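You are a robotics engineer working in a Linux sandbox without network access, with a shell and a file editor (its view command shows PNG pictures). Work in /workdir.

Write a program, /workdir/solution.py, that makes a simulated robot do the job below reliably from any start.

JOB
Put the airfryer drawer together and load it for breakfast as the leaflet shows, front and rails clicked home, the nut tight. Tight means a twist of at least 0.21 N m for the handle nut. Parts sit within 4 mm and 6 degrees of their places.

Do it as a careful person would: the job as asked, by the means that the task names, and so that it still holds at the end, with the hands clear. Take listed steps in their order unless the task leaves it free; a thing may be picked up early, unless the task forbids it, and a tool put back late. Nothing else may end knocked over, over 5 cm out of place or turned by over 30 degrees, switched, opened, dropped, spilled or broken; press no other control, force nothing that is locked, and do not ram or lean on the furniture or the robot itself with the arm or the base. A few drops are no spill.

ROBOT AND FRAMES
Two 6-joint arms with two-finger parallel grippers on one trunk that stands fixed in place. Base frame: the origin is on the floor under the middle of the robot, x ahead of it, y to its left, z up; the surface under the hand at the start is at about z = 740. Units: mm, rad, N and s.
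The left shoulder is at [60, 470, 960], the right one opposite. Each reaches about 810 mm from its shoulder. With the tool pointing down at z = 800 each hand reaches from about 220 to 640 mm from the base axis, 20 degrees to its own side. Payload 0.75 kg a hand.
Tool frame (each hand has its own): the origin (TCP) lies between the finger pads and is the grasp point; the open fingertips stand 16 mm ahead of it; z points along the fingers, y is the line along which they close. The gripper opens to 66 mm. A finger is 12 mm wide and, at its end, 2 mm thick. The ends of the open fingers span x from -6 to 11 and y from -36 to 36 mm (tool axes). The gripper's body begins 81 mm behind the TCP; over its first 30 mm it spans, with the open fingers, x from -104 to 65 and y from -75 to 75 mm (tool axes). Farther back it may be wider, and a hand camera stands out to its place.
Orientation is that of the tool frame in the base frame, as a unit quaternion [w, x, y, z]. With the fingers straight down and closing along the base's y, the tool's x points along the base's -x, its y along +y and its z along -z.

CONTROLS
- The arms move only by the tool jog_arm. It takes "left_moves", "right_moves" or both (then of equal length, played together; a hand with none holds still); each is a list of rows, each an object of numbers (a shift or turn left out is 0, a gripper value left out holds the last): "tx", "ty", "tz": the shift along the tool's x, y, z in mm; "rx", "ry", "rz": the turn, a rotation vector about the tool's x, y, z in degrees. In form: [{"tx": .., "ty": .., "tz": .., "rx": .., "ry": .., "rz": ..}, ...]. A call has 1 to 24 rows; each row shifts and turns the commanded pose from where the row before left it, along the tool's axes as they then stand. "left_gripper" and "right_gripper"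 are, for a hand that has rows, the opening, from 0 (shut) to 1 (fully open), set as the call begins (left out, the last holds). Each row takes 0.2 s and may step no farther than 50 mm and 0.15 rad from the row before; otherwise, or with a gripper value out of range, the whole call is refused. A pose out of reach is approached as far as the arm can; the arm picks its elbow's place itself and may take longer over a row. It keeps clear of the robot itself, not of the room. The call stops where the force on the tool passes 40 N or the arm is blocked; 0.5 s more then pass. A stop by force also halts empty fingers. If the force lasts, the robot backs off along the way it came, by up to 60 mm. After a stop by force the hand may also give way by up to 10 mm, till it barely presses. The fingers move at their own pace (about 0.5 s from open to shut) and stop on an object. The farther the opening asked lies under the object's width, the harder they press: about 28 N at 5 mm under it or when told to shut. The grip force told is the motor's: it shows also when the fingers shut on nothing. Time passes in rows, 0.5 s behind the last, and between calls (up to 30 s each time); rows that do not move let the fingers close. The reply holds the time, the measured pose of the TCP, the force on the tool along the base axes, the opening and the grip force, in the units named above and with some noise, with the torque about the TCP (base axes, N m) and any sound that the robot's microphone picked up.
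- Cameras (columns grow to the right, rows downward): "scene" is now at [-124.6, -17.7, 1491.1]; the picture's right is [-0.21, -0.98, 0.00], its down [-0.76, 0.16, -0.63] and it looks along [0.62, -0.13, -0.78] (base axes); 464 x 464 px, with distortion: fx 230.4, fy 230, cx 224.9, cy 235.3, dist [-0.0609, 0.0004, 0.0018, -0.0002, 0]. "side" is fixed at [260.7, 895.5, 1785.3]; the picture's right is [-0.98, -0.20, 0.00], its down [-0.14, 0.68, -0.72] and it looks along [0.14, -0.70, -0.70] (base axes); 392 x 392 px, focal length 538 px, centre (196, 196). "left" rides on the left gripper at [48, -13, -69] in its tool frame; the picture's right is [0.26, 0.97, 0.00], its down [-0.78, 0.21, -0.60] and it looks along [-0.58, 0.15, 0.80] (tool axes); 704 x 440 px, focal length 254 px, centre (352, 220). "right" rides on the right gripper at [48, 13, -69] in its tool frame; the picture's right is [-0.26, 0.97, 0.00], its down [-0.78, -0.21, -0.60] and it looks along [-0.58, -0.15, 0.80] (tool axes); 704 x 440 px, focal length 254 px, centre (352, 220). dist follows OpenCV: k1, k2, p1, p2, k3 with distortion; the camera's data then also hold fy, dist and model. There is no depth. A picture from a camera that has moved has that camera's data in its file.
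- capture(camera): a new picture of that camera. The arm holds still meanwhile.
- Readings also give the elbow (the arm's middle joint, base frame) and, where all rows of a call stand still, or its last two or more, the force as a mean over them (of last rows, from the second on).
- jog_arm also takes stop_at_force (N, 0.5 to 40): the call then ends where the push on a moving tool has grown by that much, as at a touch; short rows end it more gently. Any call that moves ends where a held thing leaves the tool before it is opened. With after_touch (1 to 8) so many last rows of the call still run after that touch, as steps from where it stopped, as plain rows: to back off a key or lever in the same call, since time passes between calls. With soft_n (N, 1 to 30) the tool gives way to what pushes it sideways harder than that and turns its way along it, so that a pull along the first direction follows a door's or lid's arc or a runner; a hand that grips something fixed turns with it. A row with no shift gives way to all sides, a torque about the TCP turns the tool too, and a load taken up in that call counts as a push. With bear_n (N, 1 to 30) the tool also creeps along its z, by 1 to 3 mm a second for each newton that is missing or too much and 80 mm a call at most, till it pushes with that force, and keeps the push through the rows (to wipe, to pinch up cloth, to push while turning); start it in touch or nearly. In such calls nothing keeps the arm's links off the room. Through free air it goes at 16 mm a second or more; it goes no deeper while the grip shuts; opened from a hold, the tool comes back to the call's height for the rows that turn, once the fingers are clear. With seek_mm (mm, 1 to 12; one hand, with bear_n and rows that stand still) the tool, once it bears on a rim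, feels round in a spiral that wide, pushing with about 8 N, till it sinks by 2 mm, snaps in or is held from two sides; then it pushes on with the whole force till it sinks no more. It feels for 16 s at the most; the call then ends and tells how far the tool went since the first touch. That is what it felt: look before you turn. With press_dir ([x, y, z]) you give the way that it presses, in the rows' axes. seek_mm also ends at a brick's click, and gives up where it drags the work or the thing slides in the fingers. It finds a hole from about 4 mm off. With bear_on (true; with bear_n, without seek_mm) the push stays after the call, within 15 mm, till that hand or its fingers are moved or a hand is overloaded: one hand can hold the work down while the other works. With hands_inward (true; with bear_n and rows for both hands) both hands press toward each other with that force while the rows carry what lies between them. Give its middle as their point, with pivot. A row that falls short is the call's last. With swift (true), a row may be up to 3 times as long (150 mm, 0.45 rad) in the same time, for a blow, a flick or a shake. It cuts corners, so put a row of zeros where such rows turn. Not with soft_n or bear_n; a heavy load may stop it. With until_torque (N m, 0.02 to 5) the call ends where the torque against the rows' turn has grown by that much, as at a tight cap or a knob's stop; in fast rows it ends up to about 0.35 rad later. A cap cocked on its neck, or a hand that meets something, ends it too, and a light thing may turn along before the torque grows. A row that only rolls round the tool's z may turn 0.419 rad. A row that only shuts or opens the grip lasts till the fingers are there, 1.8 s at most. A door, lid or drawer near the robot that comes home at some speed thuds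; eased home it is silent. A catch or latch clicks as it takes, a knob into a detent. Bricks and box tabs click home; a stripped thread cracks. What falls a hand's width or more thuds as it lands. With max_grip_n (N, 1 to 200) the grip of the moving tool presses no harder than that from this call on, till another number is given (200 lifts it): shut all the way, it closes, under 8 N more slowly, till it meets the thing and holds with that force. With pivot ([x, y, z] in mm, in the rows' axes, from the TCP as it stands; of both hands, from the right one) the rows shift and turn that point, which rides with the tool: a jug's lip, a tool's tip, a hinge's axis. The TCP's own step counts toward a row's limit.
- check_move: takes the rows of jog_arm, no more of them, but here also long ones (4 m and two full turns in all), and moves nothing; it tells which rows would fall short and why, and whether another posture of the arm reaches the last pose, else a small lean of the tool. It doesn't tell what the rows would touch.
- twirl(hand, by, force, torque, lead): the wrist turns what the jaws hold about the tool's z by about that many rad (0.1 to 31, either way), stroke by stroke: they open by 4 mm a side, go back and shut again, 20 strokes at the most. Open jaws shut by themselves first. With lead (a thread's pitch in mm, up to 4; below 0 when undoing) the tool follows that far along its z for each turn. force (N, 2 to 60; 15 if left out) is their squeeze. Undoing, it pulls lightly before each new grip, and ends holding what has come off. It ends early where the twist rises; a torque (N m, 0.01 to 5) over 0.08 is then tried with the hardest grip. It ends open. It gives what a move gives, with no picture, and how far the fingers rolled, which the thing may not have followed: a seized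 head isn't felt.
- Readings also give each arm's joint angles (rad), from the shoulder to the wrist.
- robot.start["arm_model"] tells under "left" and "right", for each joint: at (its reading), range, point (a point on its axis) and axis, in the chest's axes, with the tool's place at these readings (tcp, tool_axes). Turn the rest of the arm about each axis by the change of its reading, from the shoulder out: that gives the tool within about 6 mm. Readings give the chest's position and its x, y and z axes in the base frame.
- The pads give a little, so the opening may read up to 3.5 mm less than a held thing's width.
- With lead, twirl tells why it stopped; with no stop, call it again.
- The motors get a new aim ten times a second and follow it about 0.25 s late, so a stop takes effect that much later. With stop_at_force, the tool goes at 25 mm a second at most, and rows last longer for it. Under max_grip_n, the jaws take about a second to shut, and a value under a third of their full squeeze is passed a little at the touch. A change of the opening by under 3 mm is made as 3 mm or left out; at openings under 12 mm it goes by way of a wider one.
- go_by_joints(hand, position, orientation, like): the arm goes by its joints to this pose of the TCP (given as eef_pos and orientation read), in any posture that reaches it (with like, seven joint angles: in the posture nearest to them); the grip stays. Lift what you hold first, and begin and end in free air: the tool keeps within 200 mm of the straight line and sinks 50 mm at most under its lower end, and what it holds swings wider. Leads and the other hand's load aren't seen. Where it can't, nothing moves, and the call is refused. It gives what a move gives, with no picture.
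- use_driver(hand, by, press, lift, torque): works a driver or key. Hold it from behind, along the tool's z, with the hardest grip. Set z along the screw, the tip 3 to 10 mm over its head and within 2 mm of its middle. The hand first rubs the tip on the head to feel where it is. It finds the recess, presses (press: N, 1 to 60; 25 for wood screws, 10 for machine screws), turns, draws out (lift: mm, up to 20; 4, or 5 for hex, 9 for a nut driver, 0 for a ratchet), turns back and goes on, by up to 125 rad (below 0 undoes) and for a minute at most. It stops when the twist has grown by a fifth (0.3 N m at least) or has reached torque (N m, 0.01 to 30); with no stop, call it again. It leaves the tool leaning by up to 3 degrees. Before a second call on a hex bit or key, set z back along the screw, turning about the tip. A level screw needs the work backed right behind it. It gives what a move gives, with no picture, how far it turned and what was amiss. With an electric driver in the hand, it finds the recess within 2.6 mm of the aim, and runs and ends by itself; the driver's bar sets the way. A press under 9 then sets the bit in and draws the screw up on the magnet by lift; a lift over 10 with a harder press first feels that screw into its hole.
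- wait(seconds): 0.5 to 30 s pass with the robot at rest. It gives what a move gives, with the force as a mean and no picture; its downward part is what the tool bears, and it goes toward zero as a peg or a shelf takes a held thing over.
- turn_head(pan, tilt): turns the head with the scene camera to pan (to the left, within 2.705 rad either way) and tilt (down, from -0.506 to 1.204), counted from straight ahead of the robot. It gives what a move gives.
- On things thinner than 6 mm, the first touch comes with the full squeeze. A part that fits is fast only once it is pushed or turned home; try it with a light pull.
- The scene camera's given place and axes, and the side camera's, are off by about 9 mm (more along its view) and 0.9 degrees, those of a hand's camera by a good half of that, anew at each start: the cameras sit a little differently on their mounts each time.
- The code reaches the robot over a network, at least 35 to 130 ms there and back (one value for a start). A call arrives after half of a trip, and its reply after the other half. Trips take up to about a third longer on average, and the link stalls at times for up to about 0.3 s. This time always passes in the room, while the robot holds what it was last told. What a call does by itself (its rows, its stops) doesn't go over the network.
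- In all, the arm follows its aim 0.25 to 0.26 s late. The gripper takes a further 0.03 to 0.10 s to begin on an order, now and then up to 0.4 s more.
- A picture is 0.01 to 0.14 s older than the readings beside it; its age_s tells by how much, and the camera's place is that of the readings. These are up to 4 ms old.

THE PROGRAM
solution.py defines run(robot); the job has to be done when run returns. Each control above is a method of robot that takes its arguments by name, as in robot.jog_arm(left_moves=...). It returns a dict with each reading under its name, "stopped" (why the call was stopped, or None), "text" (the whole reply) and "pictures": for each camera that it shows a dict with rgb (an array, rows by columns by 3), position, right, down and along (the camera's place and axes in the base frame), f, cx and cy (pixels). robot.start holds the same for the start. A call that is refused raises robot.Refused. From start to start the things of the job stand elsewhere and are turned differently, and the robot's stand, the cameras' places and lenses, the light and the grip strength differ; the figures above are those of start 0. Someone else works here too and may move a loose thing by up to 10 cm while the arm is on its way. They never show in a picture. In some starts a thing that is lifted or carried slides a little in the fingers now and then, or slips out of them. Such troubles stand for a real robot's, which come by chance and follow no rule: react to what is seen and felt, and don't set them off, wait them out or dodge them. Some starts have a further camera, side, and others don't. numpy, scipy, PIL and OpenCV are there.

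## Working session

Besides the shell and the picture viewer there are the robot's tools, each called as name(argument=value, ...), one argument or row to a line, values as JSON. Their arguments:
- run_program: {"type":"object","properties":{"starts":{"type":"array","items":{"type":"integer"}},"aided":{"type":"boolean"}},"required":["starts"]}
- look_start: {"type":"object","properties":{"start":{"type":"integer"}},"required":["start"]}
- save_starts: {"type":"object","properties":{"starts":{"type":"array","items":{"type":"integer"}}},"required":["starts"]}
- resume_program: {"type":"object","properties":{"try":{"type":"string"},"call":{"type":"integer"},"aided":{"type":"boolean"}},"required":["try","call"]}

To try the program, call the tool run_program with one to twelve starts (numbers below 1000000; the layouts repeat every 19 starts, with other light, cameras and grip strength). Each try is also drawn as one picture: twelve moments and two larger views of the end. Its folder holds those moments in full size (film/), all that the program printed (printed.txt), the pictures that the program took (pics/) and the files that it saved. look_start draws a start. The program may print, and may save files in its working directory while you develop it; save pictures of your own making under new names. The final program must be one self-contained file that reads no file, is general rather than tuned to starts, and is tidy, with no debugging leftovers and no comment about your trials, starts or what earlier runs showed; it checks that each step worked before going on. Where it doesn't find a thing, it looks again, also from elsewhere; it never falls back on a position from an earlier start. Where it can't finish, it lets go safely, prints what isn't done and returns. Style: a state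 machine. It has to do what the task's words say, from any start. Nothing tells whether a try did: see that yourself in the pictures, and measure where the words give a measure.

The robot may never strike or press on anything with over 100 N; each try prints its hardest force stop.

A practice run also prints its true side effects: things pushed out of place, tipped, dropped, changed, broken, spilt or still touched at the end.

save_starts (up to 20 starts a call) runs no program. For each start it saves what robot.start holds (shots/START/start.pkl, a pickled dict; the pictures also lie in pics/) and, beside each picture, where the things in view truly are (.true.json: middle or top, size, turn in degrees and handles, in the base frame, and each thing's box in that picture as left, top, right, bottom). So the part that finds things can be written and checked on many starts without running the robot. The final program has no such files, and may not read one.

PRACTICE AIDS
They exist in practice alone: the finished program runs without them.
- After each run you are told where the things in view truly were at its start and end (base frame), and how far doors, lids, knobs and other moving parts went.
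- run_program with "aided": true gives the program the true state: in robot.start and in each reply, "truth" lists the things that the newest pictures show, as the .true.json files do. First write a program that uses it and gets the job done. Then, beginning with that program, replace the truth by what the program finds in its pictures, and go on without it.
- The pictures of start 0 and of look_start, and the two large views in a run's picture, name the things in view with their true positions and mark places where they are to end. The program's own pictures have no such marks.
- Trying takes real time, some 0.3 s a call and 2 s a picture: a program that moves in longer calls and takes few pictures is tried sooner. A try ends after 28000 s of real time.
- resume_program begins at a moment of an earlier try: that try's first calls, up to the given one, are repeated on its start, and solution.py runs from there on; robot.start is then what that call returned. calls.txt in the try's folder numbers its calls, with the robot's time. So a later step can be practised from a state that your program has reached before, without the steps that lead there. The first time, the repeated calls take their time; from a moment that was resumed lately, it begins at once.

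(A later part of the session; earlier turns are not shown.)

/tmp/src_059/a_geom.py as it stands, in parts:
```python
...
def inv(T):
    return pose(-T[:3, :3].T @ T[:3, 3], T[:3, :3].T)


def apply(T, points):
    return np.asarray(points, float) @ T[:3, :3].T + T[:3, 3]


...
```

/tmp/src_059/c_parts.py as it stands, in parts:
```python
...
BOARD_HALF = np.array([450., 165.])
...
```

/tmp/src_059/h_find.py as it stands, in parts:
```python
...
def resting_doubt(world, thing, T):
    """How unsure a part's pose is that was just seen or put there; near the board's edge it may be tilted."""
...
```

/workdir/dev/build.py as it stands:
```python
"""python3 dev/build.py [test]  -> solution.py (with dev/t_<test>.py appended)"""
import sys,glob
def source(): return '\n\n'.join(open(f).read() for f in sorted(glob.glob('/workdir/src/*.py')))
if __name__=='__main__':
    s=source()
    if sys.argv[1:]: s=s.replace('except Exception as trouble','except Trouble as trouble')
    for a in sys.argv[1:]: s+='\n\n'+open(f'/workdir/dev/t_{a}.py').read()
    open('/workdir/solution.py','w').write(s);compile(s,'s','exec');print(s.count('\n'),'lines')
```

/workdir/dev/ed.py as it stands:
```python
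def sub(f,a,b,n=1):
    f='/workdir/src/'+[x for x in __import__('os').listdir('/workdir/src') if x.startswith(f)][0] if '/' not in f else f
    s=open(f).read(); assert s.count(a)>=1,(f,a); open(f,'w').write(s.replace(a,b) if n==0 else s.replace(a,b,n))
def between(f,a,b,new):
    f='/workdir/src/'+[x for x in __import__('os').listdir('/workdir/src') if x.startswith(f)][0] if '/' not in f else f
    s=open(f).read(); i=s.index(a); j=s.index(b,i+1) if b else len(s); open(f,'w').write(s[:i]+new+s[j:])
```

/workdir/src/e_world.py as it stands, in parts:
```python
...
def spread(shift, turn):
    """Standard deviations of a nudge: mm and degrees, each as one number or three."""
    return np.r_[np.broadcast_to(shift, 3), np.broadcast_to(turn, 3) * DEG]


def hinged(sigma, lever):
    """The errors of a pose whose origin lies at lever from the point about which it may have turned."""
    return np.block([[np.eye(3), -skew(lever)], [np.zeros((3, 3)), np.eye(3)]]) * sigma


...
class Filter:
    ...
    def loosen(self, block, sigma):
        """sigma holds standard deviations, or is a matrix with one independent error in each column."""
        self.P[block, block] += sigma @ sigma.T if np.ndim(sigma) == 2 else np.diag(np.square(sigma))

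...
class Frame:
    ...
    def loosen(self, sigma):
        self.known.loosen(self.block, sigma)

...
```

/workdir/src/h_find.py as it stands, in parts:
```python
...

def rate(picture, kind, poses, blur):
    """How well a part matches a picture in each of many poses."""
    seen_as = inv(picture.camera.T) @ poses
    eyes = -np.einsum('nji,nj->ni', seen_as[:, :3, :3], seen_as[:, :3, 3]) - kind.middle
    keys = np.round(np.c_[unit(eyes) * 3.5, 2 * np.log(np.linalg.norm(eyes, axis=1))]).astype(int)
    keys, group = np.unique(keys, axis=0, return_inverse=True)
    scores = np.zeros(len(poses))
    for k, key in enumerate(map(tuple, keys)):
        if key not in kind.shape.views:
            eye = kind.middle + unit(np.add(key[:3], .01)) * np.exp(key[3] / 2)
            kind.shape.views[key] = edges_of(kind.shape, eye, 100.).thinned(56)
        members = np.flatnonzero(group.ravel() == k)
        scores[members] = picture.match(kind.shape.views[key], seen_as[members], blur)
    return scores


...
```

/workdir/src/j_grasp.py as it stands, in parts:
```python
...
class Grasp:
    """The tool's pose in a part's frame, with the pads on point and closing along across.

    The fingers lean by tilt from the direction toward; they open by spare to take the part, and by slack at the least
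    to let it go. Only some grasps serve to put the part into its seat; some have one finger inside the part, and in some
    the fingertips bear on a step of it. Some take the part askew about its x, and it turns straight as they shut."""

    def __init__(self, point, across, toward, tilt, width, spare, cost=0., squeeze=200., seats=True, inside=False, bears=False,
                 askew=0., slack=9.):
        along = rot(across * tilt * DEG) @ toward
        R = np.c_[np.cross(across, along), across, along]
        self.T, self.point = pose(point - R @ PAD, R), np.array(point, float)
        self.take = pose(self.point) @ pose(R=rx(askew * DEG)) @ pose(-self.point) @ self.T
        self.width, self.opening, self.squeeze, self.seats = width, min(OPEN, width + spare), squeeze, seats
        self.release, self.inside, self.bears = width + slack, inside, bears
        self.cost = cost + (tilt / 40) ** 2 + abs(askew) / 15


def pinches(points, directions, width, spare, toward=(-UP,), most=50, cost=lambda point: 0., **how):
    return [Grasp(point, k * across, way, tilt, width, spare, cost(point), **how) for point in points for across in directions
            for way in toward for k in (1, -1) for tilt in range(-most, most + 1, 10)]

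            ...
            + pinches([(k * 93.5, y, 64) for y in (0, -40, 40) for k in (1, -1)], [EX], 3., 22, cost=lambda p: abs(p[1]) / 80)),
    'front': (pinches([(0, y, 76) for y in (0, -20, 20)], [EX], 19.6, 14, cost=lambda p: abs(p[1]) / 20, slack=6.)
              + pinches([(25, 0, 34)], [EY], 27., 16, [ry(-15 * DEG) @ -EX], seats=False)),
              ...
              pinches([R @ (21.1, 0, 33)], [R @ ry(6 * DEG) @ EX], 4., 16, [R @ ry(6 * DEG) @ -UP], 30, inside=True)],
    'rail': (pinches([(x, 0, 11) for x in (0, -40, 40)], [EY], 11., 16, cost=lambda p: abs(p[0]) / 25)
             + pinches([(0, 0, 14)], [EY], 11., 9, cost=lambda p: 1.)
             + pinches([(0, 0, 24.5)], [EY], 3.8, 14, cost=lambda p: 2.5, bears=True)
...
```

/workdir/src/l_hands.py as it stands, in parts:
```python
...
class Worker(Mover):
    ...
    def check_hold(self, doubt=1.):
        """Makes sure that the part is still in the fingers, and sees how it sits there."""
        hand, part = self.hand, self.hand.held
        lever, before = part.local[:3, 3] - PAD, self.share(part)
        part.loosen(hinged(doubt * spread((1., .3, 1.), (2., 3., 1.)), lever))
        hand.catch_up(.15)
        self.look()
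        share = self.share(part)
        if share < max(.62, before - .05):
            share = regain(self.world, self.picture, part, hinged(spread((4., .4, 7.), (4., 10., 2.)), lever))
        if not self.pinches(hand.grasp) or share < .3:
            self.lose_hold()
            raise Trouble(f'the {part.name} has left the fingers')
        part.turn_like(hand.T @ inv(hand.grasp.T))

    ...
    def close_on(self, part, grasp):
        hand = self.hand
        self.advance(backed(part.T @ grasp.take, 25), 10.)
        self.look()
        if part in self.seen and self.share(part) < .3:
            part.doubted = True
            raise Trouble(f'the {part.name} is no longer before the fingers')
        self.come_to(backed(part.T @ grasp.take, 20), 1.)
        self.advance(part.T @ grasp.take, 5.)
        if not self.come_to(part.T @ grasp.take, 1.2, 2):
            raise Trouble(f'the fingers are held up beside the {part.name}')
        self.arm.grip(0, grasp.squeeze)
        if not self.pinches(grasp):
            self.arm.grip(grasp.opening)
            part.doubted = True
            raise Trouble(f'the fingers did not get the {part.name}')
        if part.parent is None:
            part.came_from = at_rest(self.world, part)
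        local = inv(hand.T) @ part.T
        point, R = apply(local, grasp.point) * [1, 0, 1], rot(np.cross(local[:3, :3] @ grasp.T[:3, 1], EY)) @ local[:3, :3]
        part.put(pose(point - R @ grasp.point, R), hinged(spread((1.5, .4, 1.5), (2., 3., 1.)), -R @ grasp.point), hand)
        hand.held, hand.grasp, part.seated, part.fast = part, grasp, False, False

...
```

```bash
cd /workdir; grep -n "def spread" -A6 src/a_geom.py; grep -n "def hinged" -A6 src/*.py; grep -n "resting_doubt" src/*.py; sed -n 260,343p src/h_find.py; cat dev/ed.py; cat /tmp/g.py
```

```text
src/e_world.py:11:def hinged(sigma, lever):
src/e_world.py-12-    """The errors of a pose whose origin lies at lever from the point about which it may have turned."""
src/e_world.py-13-    return np.block([[np.eye(3), -skew(lever)], [np.zeros((3, 3)), np.eye(3)]]) * sigma
src/e_world.py-14-
src/e_world.py-15-
src/e_world.py-16-def twist(origin, R=np.eye(3)):
src/e_world.py-17-    """Turns a nudge about origin, along the axes R, into the same motion about CENTRE along the base's axes."""
src/h_find.py:163:def resting_doubt(world, thing, T):
src/h_find.py:233:def try_poses(world, picture, thing, poses, least=FAIR, doubt=resting_doubt, parent=None, plain=.55):
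src/l_hands.py:267:        world.pan.put(at_rest(world, world.pan), resting_doubt(world, world.pan, world.pan.T))
src/l_hands.py:311:        part.put(T, resting_doubt(self.world, part, T))
    if thing.votes:
        poses = [T if abs(wrap(yaw_of(T) - yaw_of(thing.T))) < np.pi / 2 else T @ HALF_TURN for T in poses]
    if thing.found and np.linalg.norm(thing.middle[:2] - centre[:2]) < radius:
        poses = [thing.T] + [T for T in poses if not thing.kind.alike(T, thing.T)]
    return try_poses(world, picture, thing, poses, least)


def blind_spots(world, picture, but):
    """The pixels that are taken by the hands and by known parts."""
    C, mask = picture.camera.T, np.zeros(picture.size[::-1], np.uint8)
    bodies = [(thing.shape, thing.T) for thing in world.parts
              if thing.found and thing is not but and (thing.parent or thing.best.share >= SURE or thing.kind is getattr(but, 'kind', None))]
    for hand in world.hands.values():
        bodies += hand.bodies()[:2 if picture.camera is hand.camera else 4]
    for shape, T in bodies:
        for corners in shape.corners:
            X = apply(inv(C) @ T, corners)
            if X[:, 2].max() > 20:
                X[:, 2] = np.maximum(X[:, 2], 3)
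                cv2.fillConvexPoly(mask, cv2.convexHull(np.clip(picture.project(X), -9e3, 9e3).astype(np.int32)), 1)
    return mask > 0


def take_white(world, picture):
    """Tells a picture the colour of the board in it."""
    grid = np.mgrid[-440:441:20, -155:156:20, 0:1].reshape(3, -1).T
    X = apply(inv(picture.camera.T) @ world.board.T, grid)
    picture.blind = blind_spots(world, picture, None)
    uv = picture.project(X)
    colours = picture.colour_at(uv[picture.free(uv) & (X[:, 2] > 30)])
    picture.blind = None
    if len(colours) > 15:
        picture.camera.white = np.median(colours[colours.min(1) >= np.median(colours.min(1))], 0)


def weigh_ends(world, picture, part):
    """Lets a picture vote on which end of a part has the badge, and turns the part round if the votes are for that."""
    badge, C = part.kind.badge, picture.camera.T
    if badge is None or not part.found or (part is world.pan and world.front.parent is part):
        return
    picture.blind = blind_spots(world, picture, part)
    for vote, T in ((1, part.T), (-1, part.T @ HALF_TURN)):
        X = apply(inv(C) @ T, badge)
        uv = picture.project(X)
        plain = picture.free(uv) & (X[:, 2] > 30)
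        if part is world.pan:
            plain &= ~part.shape.hides(apply(HALF_TURN @ inv(T), C[:3, 3]), apply(HALF_TURN, badge), 4.)
        dark = picture.shows('charcoal' if part is world.pan else 'black', uv[plain], int(part is not world.pan))
        part.votes = min(4., part.votes + vote * (2 * dark.sum() - len(dark)) / len(badge))
    picture.blind = None
    if part.votes < 0:
        part.nominal, part.votes = part.nominal @ HALF_TURN, -part.votes


def find_board(world, picture):
    """The board lies across the robot's view, with its rack on the right."""
    known, board = world.known, world.board
    x, y, yaw = (a.ravel() for a in np.mgrid[340:640:10, -340:300:14, -112:-67:2.5])
    poses = nudged(pose((0, 0, BOARD_TOP)), np.c_[x, y, np.zeros((len(x), 3)), yaw * DEG])
    edges = edges_of(board.shape, np.array([0, -600., 700.]), 100.).thinned(80)
    scores = picture.match(edges, inv(picture.camera.T) @ poses, 3.)
    before, results = (known.x.copy(), known.P.copy()), []
    for k in distinct(np.c_[x, y, 7 * yaw], scores, 30, 6):
        board.put(poses[k], spread((30, 30, .1), (.03, .03, 3)))
        share = fit(known, picture, {board: world.in_view(picture, board)}, doubt=4.)[board]
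        results.append((share, known.x, known.P, poses[k]))
        known.x, known.P = before[0].copy(), before[1].copy()
    share, known.x, known.P, board.nominal = max(results, key=lambda result: result[0])
    return share


def take_stock(world, picture, parts):
    """Checks loose parts against a picture, and searches it for those that are missing or in doubt."""
    seen = track(world, picture)
    take_white(world, picture)
    middle = world.board.T[:3, 3] if picture.camera.parent is None else np.r_[picture.camera.T[:2, 3], BOARD_TOP]
    for part in parts:
        if part in seen and seen[part].amount > .8 * part.best.amount:
            if not find(world, picture, part, part.middle, 25) and seen[part].share < .5:
                part.found = False
        if not part.found or part.best.share < SURE:
            find(world, picture, part, middle, 560, part.best.share + .06 if part.found else FAIR)
    for part in world.parts if picture.camera.parent else [world.pan]:
        weigh_ends(world, picture, part)
def sub(f,a,b,n=1):
    f='/workdir/src/'+[x for x in __import__('os').listdir('/workdir/src') if x.startswith(f)][0] if '/' not in f else f
    s=open(f).read(); assert s.count(a)>=1,(f,a); open(f,'w').write(s.replace(a,b) if n==0 else s.replace(a,b,n))
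def between(f,a,b,new):
    f='/workdir/src/'+[x for x in __import__('os').listdir('/workdir/src') if x.startswith(f)][0] if '/' not in f else f
    s=open(f).read(); i=s.index(a); j=s.index(b,i+1) if b else len(s); open(f,'w').write(s[:i]+new+s[j:])
from lib import *
np.set_printoptions(precision=1,suppress=True,linewidth=200)
def up(T): return (rz(-yaw_of(T))@T[:3,2])[:2]/DEG
for tag in sys.argv[1:]:
    import re
    tr=open(folder(tag)+'/trace.txt').read();out=[]
    R=Replay(tag)
    for n,name in re.findall(r'\[(\d+)\] == (drag|fit_in|arrange|push_home)',tr)[:7]:
        w=thaw(open(folder(tag)+f'/state_{n}.pk','rb').read(),R).world
        out.append(f'{n}{name[:4]}{up(w.pan.T)}')
    print(tag[-4:],'board',up(w.board.T),' '.join(out))
```

```bash
cd /workdir; cat src/m_job.py
```

```text
# ---------------------------------------------------------------- the job

SURVEY = ((130, -10, 460), (330, -20, 340), (90, -90, 330), (90, 90, 360))
MOST_STEPS, MOST_TROUBLES, MOST_SEARCHES, MOST_MISSES, MOST_PECKS, MOST_DRAGS = 900, 50, 6, 2, 4, 8
MOST_STROKES, MOST_STRAIGHTENINGS, MOST_DEAD_ENDS = 180, 2, 7


class Job:
    """The job as a state machine: each state is a method that does one step, checks it, and names the next."""

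    def __init__(self, robot):
        self.world = World(robot)
        left, right = (Worker(self.world, hand) for hand in self.world.hands.values())
        left.mate, right.mate = right, left
        self.workers = {left.hand: left, right.hand: right}
        self.state, self.plan, self.way, self.fixed, self.arranged = self.get_ready, None, None, [self.world.board], False
        self.active, self.nut_way, self.twists, self.reluctance = None, 0, [], FIRST_DRAG
        self.steps = self.troubles = self.surveys = self.drags = self.pecks = self.strokes = self.straightenings = self.inspections = 0

    def step(self):
        """Whatever goes wrong in a step, the hands get clear and the job is taken up anew."""
        self.steps += 1
        try:
            self.state = self.state()
        except Exception as trouble:
            self.troubles += 1
            print(f'{self.state.__name__}: {trouble}')
            self.state = self.recover
        if self.state and (self.steps > MOST_STEPS or self.troubles > MOST_TROUBLES):
            self.state = self.finish

    @property
    def holder(self):
        return next((worker for worker in self.workers.values() if worker.hand.held), None)

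    def nearest(self, place):
        """The hands that hold nothing, the one nearer to a place first."""
        free = [worker for worker in self.workers.values() if not worker.hand.held]
        return sorted(free, key=lambda worker: np.linalg.norm(worker.arm.shoulder - place))

    def loose_parts(self):
        return [part for part in self.world.parts if part.parent is None]

    # finding the parts

    def get_ready(self):
        """Takes the hands aside, and lets each camera learn its place from the fingers."""
        world = self.world
        try_seats(world)
        for worker in self.workers.values():
            worker.park()
        for hand in world.hands.values():
            for width, fitter, subject in ((30., acquire, world), (OPEN, fit, world.known)):
                hand.arm.grip(width)
                fitter(subject, world.take(hand), {hand: finger_edges(hand.arm.width, hand.camera.local[:3, 3])})
        picture = world.take()
        find_board(world, picture)
        take_stock(world, picture, [world.pan, world.front, world.nut, *world.moulds, *world.spits])
        return self.survey

    def survey(self):
        """Each hand looks over its half of the board, from other places each time."""
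        world = self.world
        scatter, self.surveys = min(90., 45. * self.surveys), self.surveys + 1
        for worker in self.nearest(CENTRE):
            worker.mate.park()
            for x, y, distance in SURVEY:
                B, (dx, dy) = world.board.T, world.rng.uniform(-scatter, scatter, 2)
                if worker.face(apply(B, (worker.arm.sign * x + dx, y + dy, 10)), distance, (90, 78, 66, 54), B[:3, 0]):
                    take_stock(world, world.take(worker.hand), self.loose_parts())
        return self.find_ledge if world.pan.found else self.decide

    def find_ledge(self):
        """Looks down beside the ends of the pan until it is plain which of them has the ledge."""
        world = self.world
        for end in (150, -150, 200, -200):
            if world.pan.votes >= 2:
                break
            place = apply(world.pan.T, (end, 0, 10))
            worker = self.nearest(place)[0]
            worker.mate.park()
            if worker.face(place, 300):
                take_stock(world, world.take(worker.hand), [])
        return self.decide

    def search(self):
        """Looks for a part where it was last, with one hand and then the other, and else all over the board."""
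        world, part = self.world, self.wanted()
        part.searches += 1
        workers = self.nearest(part.middle)
        if part.best is None or part.searches > len(workers):
            part.found = part.doubted = False
            return self.survey
        worker, place = workers[part.searches - 1], np.r_[part.middle[:2], BOARD_TOP + 20]
        worker.mate.park()
        if worker.face(place, 240 + part.shape.radius, (90, 78, 66, 54)):
            worker.look()
            take_white(world, worker.picture)
            part.doubted = False
            share = worker.share(part)
            part.found = bool(find(world, worker.picture, part, place, 220, max(FAIR, share + .02))) or share > FAIR
            if not part.found and part.seat and np.linalg.norm((place - part.seat.T[:3, 3])[:2]) < 100:
                try_poses(world, worker.picture, part, [part.seat.T], doubt=lambda *_: spread(3., 2.), parent=part.seat.base, plain=.3)
        return self.decide

    def wanted(self):
        """A part that has to be looked for: one that isn't needed yet is sought less long."""
        for part in self.world.parts:
            if part.found and not part.doubted:
                part.searches = 0
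            elif part.searches < (MOST_SEARCHES if part in (self.world.pan, self.next_part()) else 3):
                return part
        return None

    def next_part(self):
        return next((part for part in self.world.leaflet if not part.seated), None)

    # choosing the next step

    def decide(self):
        world, part, self.active = self.world, self.next_part(), None
        if self.wanted():
            return self.search
        if not world.pan.found:
            return self.finish
        if self.holder:
            return self.think_again
        if not self.arranged:
            return self.arrange
        if world.nut.seated and not world.nut_tight and self.strokes < MOST_STROKES:
            return self.reach_nut
        if part is None:
            return self.inspect
        if not part.found:
            return self.finish
        self.plan = plan_fitting(world, part) or plan_making_room(world, part)
        if self.plan is None:
            if part.stuck >= MOST_DEAD_ENDS:
                return self.finish
            self.arranged, part.stuck, part.doubted = False, part.stuck + 1, part.parent is None
            raise Trouble(f'there is no way to put the {part.name} in')
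        return self.fetch

    def think_again(self):
        """Plans anew for a part that is still held after some trouble; if it keeps missing, it is taken afresh."""
        world, part = self.world, self.holder.hand.held
        fitting = self.arranged and part is self.next_part() and part.misses < MOST_MISSES
        self.plan = plan_fitting(world, part) if fitting else None
        self.plan = self.plan or plan_clearing(world, part, [world.pan.T] if self.arranged else self.way)
        if self.plan is None:
            raise Trouble(f'there is no place for the {part.name}')
        return self.deliver

    def arrange(self):
        """Clears the way of the pan, and drags it to where both hands can work in it. A part that it hems in is freed first."""
        world = self.world
        stuck = [part for part in self.loose_parts() if part.found and part.stuck == 1]
        hemmed = [part for part in stuck if hems_in(world.pan.T, part) and self.drags < MOST_DRAGS]
        self.way, blockers = plan_drag(world, self.fixed, self.reluctance, *hemmed[:1])
        self.reluctance = FIRST_DRAG
        blockers += [part for part in stuck if not hemmed and hems_in(self.way[-1], part)]
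        if blockers:
            plans = (plan_clearing(world, part, self.way) for part in blockers if part.detours < 3)
            self.plan = next(filter(None, plans), None)
            if self.plan:
                return self.fetch
            blockers[0].stuck += 1
            if blockers[0].stuck > 1:
                self.fixed.append(blockers[0])
            return self.arrange
        if len(self.way) > 1 and self.drags < MOST_DRAGS:
            return self.drag
        if hemmed:
            hemmed[0].stuck += 1
            return self.arrange
        self.arranged, self.fixed = True, [world.board]
        world.share_out()
        return self.decide

    def drag(self):
        pan = self.world.pan
        hand, grasp, poses = plan_pull(self.world, self.way)
        worker = self.active = self.workers[hand]
        worker.mate.park()
        self.drags += 1
        if worker.approach(pan, grasp, pan.T) and not self.wanted():
            worker.close_on(pan, grasp)
            worker.drag(poses)
            worker.put_down()
            pan.doubted = True
        return self.decide

    # taking a part to its place

    def fetch(self):
        plan, worker = self.plan, self.workers[self.plan.hand]
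        worker.mate.park()
        if not worker.approach(plan.part, plan.grasp, plan.start):
            return self.decide
        self.active = worker
        part, seat = plan.part, plan.part.seat
        if plan.grasp in ROCKS + SHOVES:
            worker.poke(part, plan.grasp)
            return self.decide
        nearly_home = plan.final and not plan.second and (
            self.world.binds(part) or (part.parent and apart(part.T, seat.T) < 12 and seat.height(part) < 4.5))
        worker.close_on(part, plan.grasp)
        if nearly_home and seat.push:
            worker.mate.watch(part, seat.base)
            worker.look_both()
            return self.push_home
        if nearly_home and not seat.feel:
            part.shifts, self.pecks = part.shifts + 1, 0
            return self.set_right
        worker.rise()
        return self.deliver

    def deliver(self):
        self.active = self.holder
        return self.hand_over if self.plan.second else self.fit_in if self.plan.final else self.set_down

    def hand_over(self):
        plan, giver = self.plan, self.holder
        taker = giver.mate
        taker.park()
        giver.carry(plan.meeting)
        self.active = taker
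        taker.approach(plan.part, plan.second, plan.part.T)
        taker.close_on(plan.part, plan.second)
        giver.arm.grip(giver.hand.grasp.opening)
        giver.hand.held = giver.hand.grasp = plan.second = None
        plan.hand = taker.hand
        giver.withdraw(45.)
        giver.park()
        taker.check_hold()
        return self.deliver

    def set_down(self):
        """The front is top-heavy toward its boss, so it is set down leaning a little the other way."""
        worker, part = self.holder, self.plan.part
        target = self.plan.target @ pose(R=ry(-2 * DEG * (part is self.world.front)))
        worker.carry(lifted(target, 25))
        worker.line_up(lambda: lifted(target, 10), 3., 2)
        worker.lower(lifted(target, -1.5))
        worker.put_down()
        part.detours, part.misses, part.stuck = part.detours + 1, 0, 0
        worker.spot(part)
        return self.decide

    def fit_in(self):
        """Brings the held part over its seat, with the other hand's camera on it where its own doesn't show enough."""
        world, worker, part = self.world, self.holder, self.plan.part
        seat = part.seat
        part.misses += 1
        if worker.reaches_seat():
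            worker.carry(seat.T @ seat.waiting)
        if not worker.reaches_seat():
            part.misses = MOST_MISSES
            raise Trouble(f'the seat is out of reach as the {part.name} is held')
        if part is world.front or vagueness(world, worker.picture, part, seat.base) > seat.play + .1:
            worker.mate.watch(part, seat.base)
            worker.look_both()
        if world.pan.doubted:
            raise Trouble('the pan is not where it was')
        self.pecks = 0
        return self.insert

    def insert(self):
        """Lines the part up and lowers it into its seat. If it is held up, it tries again, and at last feels for the way in."""
        worker, part = self.holder, self.plan.part
        seat = part.seat
        self.pecks += 1
        for height in np.arange(seat.entry + 5, 20, -25) if seat.entry > 40 else (seat.entry + 5,):
            if worker.line_up(lambda: lifted(seat.T, height), seat.play) > 4 and seat.height(part) > seat.caught:
                raise Trouble(f'the {part.name} does not come into line with its seat')
        worker.sink()
        if seat.height(part) > seat.caught and seat.feel and self.pecks > 1:
            worker.seek(10. if seat.push else 6., seat.feel)
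        if seat.has_caught(part):
            return self.push_home if seat.push else self.set_right if seat.base is self.world.pan else self.release
        if self.pecks >= MOST_PECKS:
            raise Trouble(f'the {part.name} does not find the way into its seat')
        worker.advance(lifted(worker.hand.T, seat.entry + 4 - seat.height(part)), 4.)
        return self.insert

    def push_home(self):
        """Presses the part until it clicks. If it doesn't, it is let go to right itself, and taken anew for a harder push:
        a rail by its comb, as the fingers would slide on its sides. At last a light pull tells whether it is fast all the same."""
        world, worker, part = self.world, self.holder, self.plan.part
        bears, front = worker.hand.grasp.bears, part is world.front
        for harder in (6., 9., 11.) if bears else (3. * min(2, part.pushes) * front,):
            for _ in range(2 - bears):
                if not world.rig.clicked and worker.perched():
                    worker.edge_over()
            if not world.rig.clicked:
                worker.press(part.seat.push + harder)
        part.pushes += 1
        part.fast = world.rig.clicked or ((part.pushes > 2 if front else bears) and worker.holds_fast())
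        if not (part.fast or front):
            if bears or worker.perched():
                raise Trouble(f'the {part.name} did not click home')
            part.seat.costs = part.seat.costs + [8 * (not grasp.bears) for grasp in GRASPS['rail']]
        return self.release

    def set_right(self):
        """Takes up the play that the plate and the spits have in their seats; the more tries, the more of it is granted.
        A hand that holds the plate sees too little of the pan, so it goes by its readings."""
        worker, part = self.holder, self.plan.part
        seat = part.seat
        if np.hypot(*seat.offset(part)[:2, 3]) < 1.2 + .2 * self.pecks or self.pecks > MOST_PECKS:
            return self.release
        self.pecks += 1
        if part is self.world.plate:
            worker.come_to(worker.tool_for(lifted(seat.T, seat.height(part) + .5)), .7)
        else:
            worker.line_up(lambda: lifted(seat.T, 2.), 1., 2)
            worker.sink()
        return self.set_right

    def release(self):
        worker, part = self.holder, self.plan.part
        seat, rig, T = part.seat, self.world.rig, worker.let_go()
        part.fast, rig.clicked = part.fast or (rig.clicked and seat.push > 0), False
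        local = seat.local if part.fast or part is self.world.front else inv(seat.base.T) @ T
        sigma = spread(.3, .3) if part.fast else spread(1.5, 2.)
        if seat.base is self.world.front:
            local[:2, 3], sigma[:2] = seat.local[:2, 3], .5
        part.put(local, sigma, seat.base)
        worker.withdraw()
        return self.check

    def check(self):
        """Sees whether the part sits in its place, now that the hand is off it."""
        world, worker, part = self.world, self.workers[self.plan.hand], self.plan.part
        if part in world.moulds:
            world.plate.loosen(spread((1., 1., 0), (0, 0, .5)))
        worker.look_both()
        if worker.share(part) < .5:
            worker.spot(part)
        if part is world.plate:
            return self.gauge
        part.seated = self.sits(part)
        if not part.seated:
            raise Trouble(f'the {part.name} does not sit in its place')
        if part in world.moulds and all(mould.seated for mould in world.moulds):
            world.plate.shifts = 0
            return self.gauge
        return self.decide

    def gauge(self):
        """Tells from above whether the plate lies in the middle of the pan, and again once the moulds may have shifted it."""
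        world, worker = self.world, self.nearest(self.world.pan.middle)[0]
        world.plate.seated = False
        worker.mate.park()
        worker.look_into_pan(3.)
        world.plate.seated = self.sits(world.plate)
        return self.decide

    def sits(self, part):
        """The handle droops until its nut is tight, and the nut begins above its place. The plate counts with its moulds."""
        world = self.world
        if part.seat.push:
            return part.fast
        part.turn_like(part.seat.T)
        shift = part.middle - apply(part.seat.T, part.kind.middle)
        turn = np.linalg.norm(rotvec(part.seat.offset(part)[:3, :3])) / DEG
        if part in (world.handle, world.nut):
            return np.linalg.norm(shift) < 8 and turn < 12
        riders = [mould.middle - mould.seat.goal[:3, 3] for mould in world.moulds if mould.parent is part and mould.seated]
        limit = min(3.8, 2.2 + .4 * part.shifts + 1.6 * part.seated)
        return max(np.hypot(*each[:2]) for each in [shift] + riders) < limit and abs(shift[2]) < 4.5 and turn < 5

    # the nut

    def reach_nut(self):
        """Puts the fingers of the hand that is best placed about the nut."""
        grips = nut_grips(self.world.nut.seat.T)
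        options = [(cost, worker, way) for hand, worker in self.workers.items() for way, cost in enumerate(strain(hand, grips))]
        _, worker, way = min(options, key=lambda option: option[0])
        self.active, self.nut_way, self.twists = worker, way, []
        worker.mate.park()
        worker.arm.grip(NUT_OPENING)
        worker.travel(backed(worker.nut_grip(way), 45))
        worker.look()
        worker.come_to(backed(worker.nut_grip(way), 25), 1.)
        worker.advance(worker.nut_grip(way), 5.)
        return self.run_down

    def run_down(self):
        """Runs the nut down with light strokes; a firm one after every few tells whether it is down."""
        worker, way, nut = self.active, self.nut_way, self.world.nut
        worker.centre_on_nut(way)
        twists = [worker.stroke(way, firm) for firm in (False, False, False, False, True)]
        self.strokes += len(twists)
        down = nut.seat.height(nut) < -2.5 and (twists[-1] > .15 or np.median(twists) > .1)
        if down and self.handle_askew(3.8 * DEG):
            return self.slacken
        return self.pull_up if down or self.strokes > MOST_STROKES - 40 else self.run_down

    def handle_askew(self, limit):
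        return abs(yaw_of(self.world.handle.local)) > limit and self.straightenings < MOST_STRAIGHTENINGS

    def slacken(self):
        """Frees a handle that the nut has dragged askew."""
        self.straightenings += 1
        for _ in range(3):
            self.active.centre_on_nut(self.nut_way)
            self.active.stroke_back()
        self.active.withdraw()
        return self.straighten

    def straighten(self):
        handle = self.world.handle
        options = [(cost + grasp.cost, worker, grasp) for hand, worker in self.workers.items()
                   for cost, grasp in zip(takes(self.world, handle, hand)[0], GRASPS['handle']) if grasp in HANDLE_END]
        cost, worker, grasp = min(options, key=lambda option: option[0])
        if np.isfinite(cost):
            self.active = worker
            worker.mate.park()
            worker.approach(handle, grasp, handle.T)
            worker.draw_straight(grasp)
        return self.decide

    def pull_up(self):
        """Goes on with firm strokes until the nut has borne its twist in a row of them."""
        worker, world = self.active, self.world
        worker.centre_on_nut(self.nut_way)
        if self.handle_askew(4.3 * DEG):
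            return self.slacken
        self.twists.append(worker.stroke(self.nut_way, True))
        self.strokes += 1
        world.nut_tight = len(self.twists) >= 14 and np.median(self.twists[-7:]) > NUT_TIGHT
        if not world.nut_tight and self.strokes < MOST_STROKES:
            return self.pull_up
        worker.withdraw()
        self.arranged, self.reluctance = False, SECOND_DRAG - 2
        return self.decide

    # the end, and trouble

    def inspect(self):
        """Looks over the loaded drawer from above, and takes up again what doesn't sit in its place."""
        world, worker = self.world, self.nearest(self.world.pan.middle)[0]
        worker.mate.park()
        self.inspections += 1
        for spit in world.spits:
            spit.loosen(spread((1., 3., .5), .5))
        worker.look_into_pan(1.)
        for part in (world.plate, *world.moulds, *world.spits):
            if part in worker.seen and worker.seen[part].amount > 25:
                part.doubted = worker.share(part) < .4
                part.seated = self.sits(part) and not part.doubted
        return self.decide if self.next_part() and self.inspections < 4 else self.finish

    def recover(self):
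        """Gets the hands clear of whatever they were at; a part that is still held stays so, unless it binds."""
        for worker in self.workers.values():
            if worker is self.active or (self.active and worker.watching):
                worker.hand.shunned.append(worker.hand.T)
        self.active = None
        for worker in self.workers.values():
            hand = worker.hand
            if hand.held is self.world.pan:
                worker.put_down()
                self.world.pan.doubted = True
            elif hand.held:
                worker.check_hold()
                if self.world.binds(hand.held):
                    return self.release
                worker.rise(or_leave=True)
            elif not self.world.clear(hand.bodies(), self.world.obstacles(but=[hand]), 25):
                worker.withdraw(50.)
        return self.decide

    def finish(self):
        """Sets down what is still held, takes the hands clear, and tells what isn't done."""
        world = self.world
        for worker in self.workers.values():
            if worker.hand.held:
                    self.plan = plan_clearing(world, worker.hand.held, [world.pan.T])
                    if self.plan and not self.plan.second:
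                        self.set_down()
                if worker.hand.held:
                    worker.feel_down()
                    worker.put_down()
                worker.park()
        left = [part.name for part in world.leaflet if not part.seated] + ['tightening the nut'] * (not world.nut_tight)
        print('Not done: ' + ', '.join(left) if left else 'The drawer is put together and loaded.')
        return None


def run(robot):
    job = Job(robot)
    while job.state:
        job.step()
```

```bash
cd /workdir/dev; cp -r ../src /tmp/src_065; cat > /tmp/e1.py <<'EOF'
from ed import *
between('h_','def resting_doubt','def rate','''def resting_doubt(world, thing, T):
    """How unsure a part's pose is that was just seen or put there. Across the board's edge it may be tilted,
    but the pan only once its middle is there."""
    on_board = inv(world.board.T) @ T
    beyond = np.max(np.abs(apply(on_board, thing.shape.all)[:, :2]) - BOARD_HALF, 1)
    if thing is world.pan and np.all(np.abs(apply(on_board, thing.kind.middle)[:2]) < BOARD_HALF - 15):
        return spread((4, 4, .3), (.2, .2, 4))
    if beyond.min() < 8 and beyond.max() > -3:
        return spread((4, 4, 2), (*[min(8, 300 / thing.shape.radius)] * 2, 4))
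    return spread((4, 4, .3), (.5, .5, 4))


''')
sub('j_','''it turns straight as they shut."""''','''it turns straight as they shut.
    Flat faces lie true against the pads, so such a part can lean less between them."""''')
sub('j_','askew=0., slack=9.):','askew=0., slack=9., leans=1.):')
sub('j_','''        self.release, self.inside, self.bears = width + slack, inside, bears
''','''        self.release, self.inside, self.bears, self.leans = width + slack, inside, bears, leans
''')
sub('j_','''abs(askew) / 15
''','''abs(askew) / 15

    def play(self, shift, turn, lever):
        """The errors of the pose of a part that may have shifted and turned so far between the pads."""
        return hinged(spread(shift, np.multiply(turn, (self.leans, 1, 1))), lever)
''')
sub('j_','abs(p[1]) / 20, slack=6.)','abs(p[1]) / 20, slack=6., leans=.14)')
sub('j_','11., 16, cost=lambda p: abs(p[0]) / 25)','11., 16, cost=lambda p: abs(p[0]) / 25, leans=.3)')
sub('j_','11., 9, cost=lambda p: 1.)','11., 9, cost=lambda p: 1., leans=.3)')
sub('l_','part.loosen(hinged(doubt * spread((1., .3, 1.), (2., 3., 1.)), lever))','part.loosen(doubt * hand.grasp.play((1., .3, 1.), (2., 3., 1.), lever))')
sub('l_','hinged(spread((4., .4, 7.), (4., 10., 2.)), lever))','hand.grasp.play((4., .4, 7.), (4., 10., 2.), lever))')
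sub('l_','hinged(spread((1.5, .4, 1.5), (2., 3., 1.)), -R @ grasp.point), hand)','grasp.play((1.5, .4, 1.5), (2., 3., 1.), -R @ grasp.point), hand)')
EOF
export PYTHONPATH=.:$PYTHONPATH; python3 /tmp/e1.py; grep -n "def spread" -A4 ../src/*.py; grep -n "def loosen" -A12 ../src/e_world.py; grep -n "BOARD_HALF *=\|BOARD_HALF,.*=" ../src/*.py | head -3; python3 build.py log; python3 lint.py | head -4
```

```text
../src/e_world.py:6:def spread(shift, turn):
../src/e_world.py-7-    """Standard deviations of a nudge: mm and degrees, each as one number or three."""
../src/e_world.py-8-    return np.r_[np.broadcast_to(shift, 3), np.broadcast_to(turn, 3) * DEG]
../src/e_world.py-9-
../src/e_world.py-10-
38:    def loosen(self, block, sigma):
39-        """sigma holds standard deviations, or is a matrix with one independent error in each column."""
40-        self.P[block, block] += sigma @ sigma.T if np.ndim(sigma) == 2 else np.diag(np.square(sigma))
41-
42-    def fade(self, block, keep, sigma):
43-        self.x[block] *= keep
44-        self.P[block] *= keep
45-        self.P[:, block] *= keep
46-        self.loosen(block, sigma * np.sqrt(1 - keep ** 2))
47-
48-
49-class Frame:
50-    """A pose that is fixed, within some error, in its parent's frame or else in the room."""
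--
60:    def loosen(self, sigma):
61-        self.known.loosen(self.block, sigma)
62-
63-    @property
64-    def local(self):
65-        return nudge(self.nominal, self.known.x[self.block])
66-
67-    @property
68-    def T(self):
69-        return self.parent.T @ self.local if self.parent else self.local
70-
71-    def rides_on(self, other):
72-        return self.parent is other or (isinstance(self.parent, Frame) and self.parent.rides_on(other))
--
140:    def loosen(self, sigma):
141-        self.known.loosen(self.drift, sigma)
142-
143-    def catch_up(self, unsure=0.):
144-        """Forgets some of the changing error, by how far the joints have gone and by what else has happened."""
145-        gone = np.linalg.norm((self.arm.q - self.last) * [1, 1, 1, 1, 1, .5])
146-        self.known.fade(self.drift, np.exp(-gone ** 2 / 2 - gone / 12 - unsure - .003), self.DRIFT)
147-        self.last = self.arm.q
148-
149-    def misgivings(self, T):
150-        """How much each of many poses is like those at which the hand has met trouble."""
151-        return sum(np.exp(-np.sum(np.square((T - bad)[..., :3, :] / [.7, .7, .7, 70]), (-1, -2))) for bad in self.shunned)
152-
../src/c_parts.py:4:BOARD_HALF = np.array([450., 165.])
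3204 lines
unused def run
attrs never read set()
longest [135, 135, 137, 140, 141]
['# Straight edges of a finger as its camera sees them: two ends, and the way from the dark side to the light one.', "# Colours by their brightness and the logarithms of red over green and green over blue, all beside the board's white.", '    # room', '    # pictures', '    # looking', '    # going about', '    # holding', '    # turning the nut', '    # finding the parts', '    # choosing the next step', '    # taking a part to its place', '    # the nut', '    # the end, and trouble']
```

```bash
cd /workdir/dev; cp stop0.txt stop.txt; python3 build.py log; cat resume.txt 2>/dev/null | head -2
```

```text
3204 lines
056_start426 183
```

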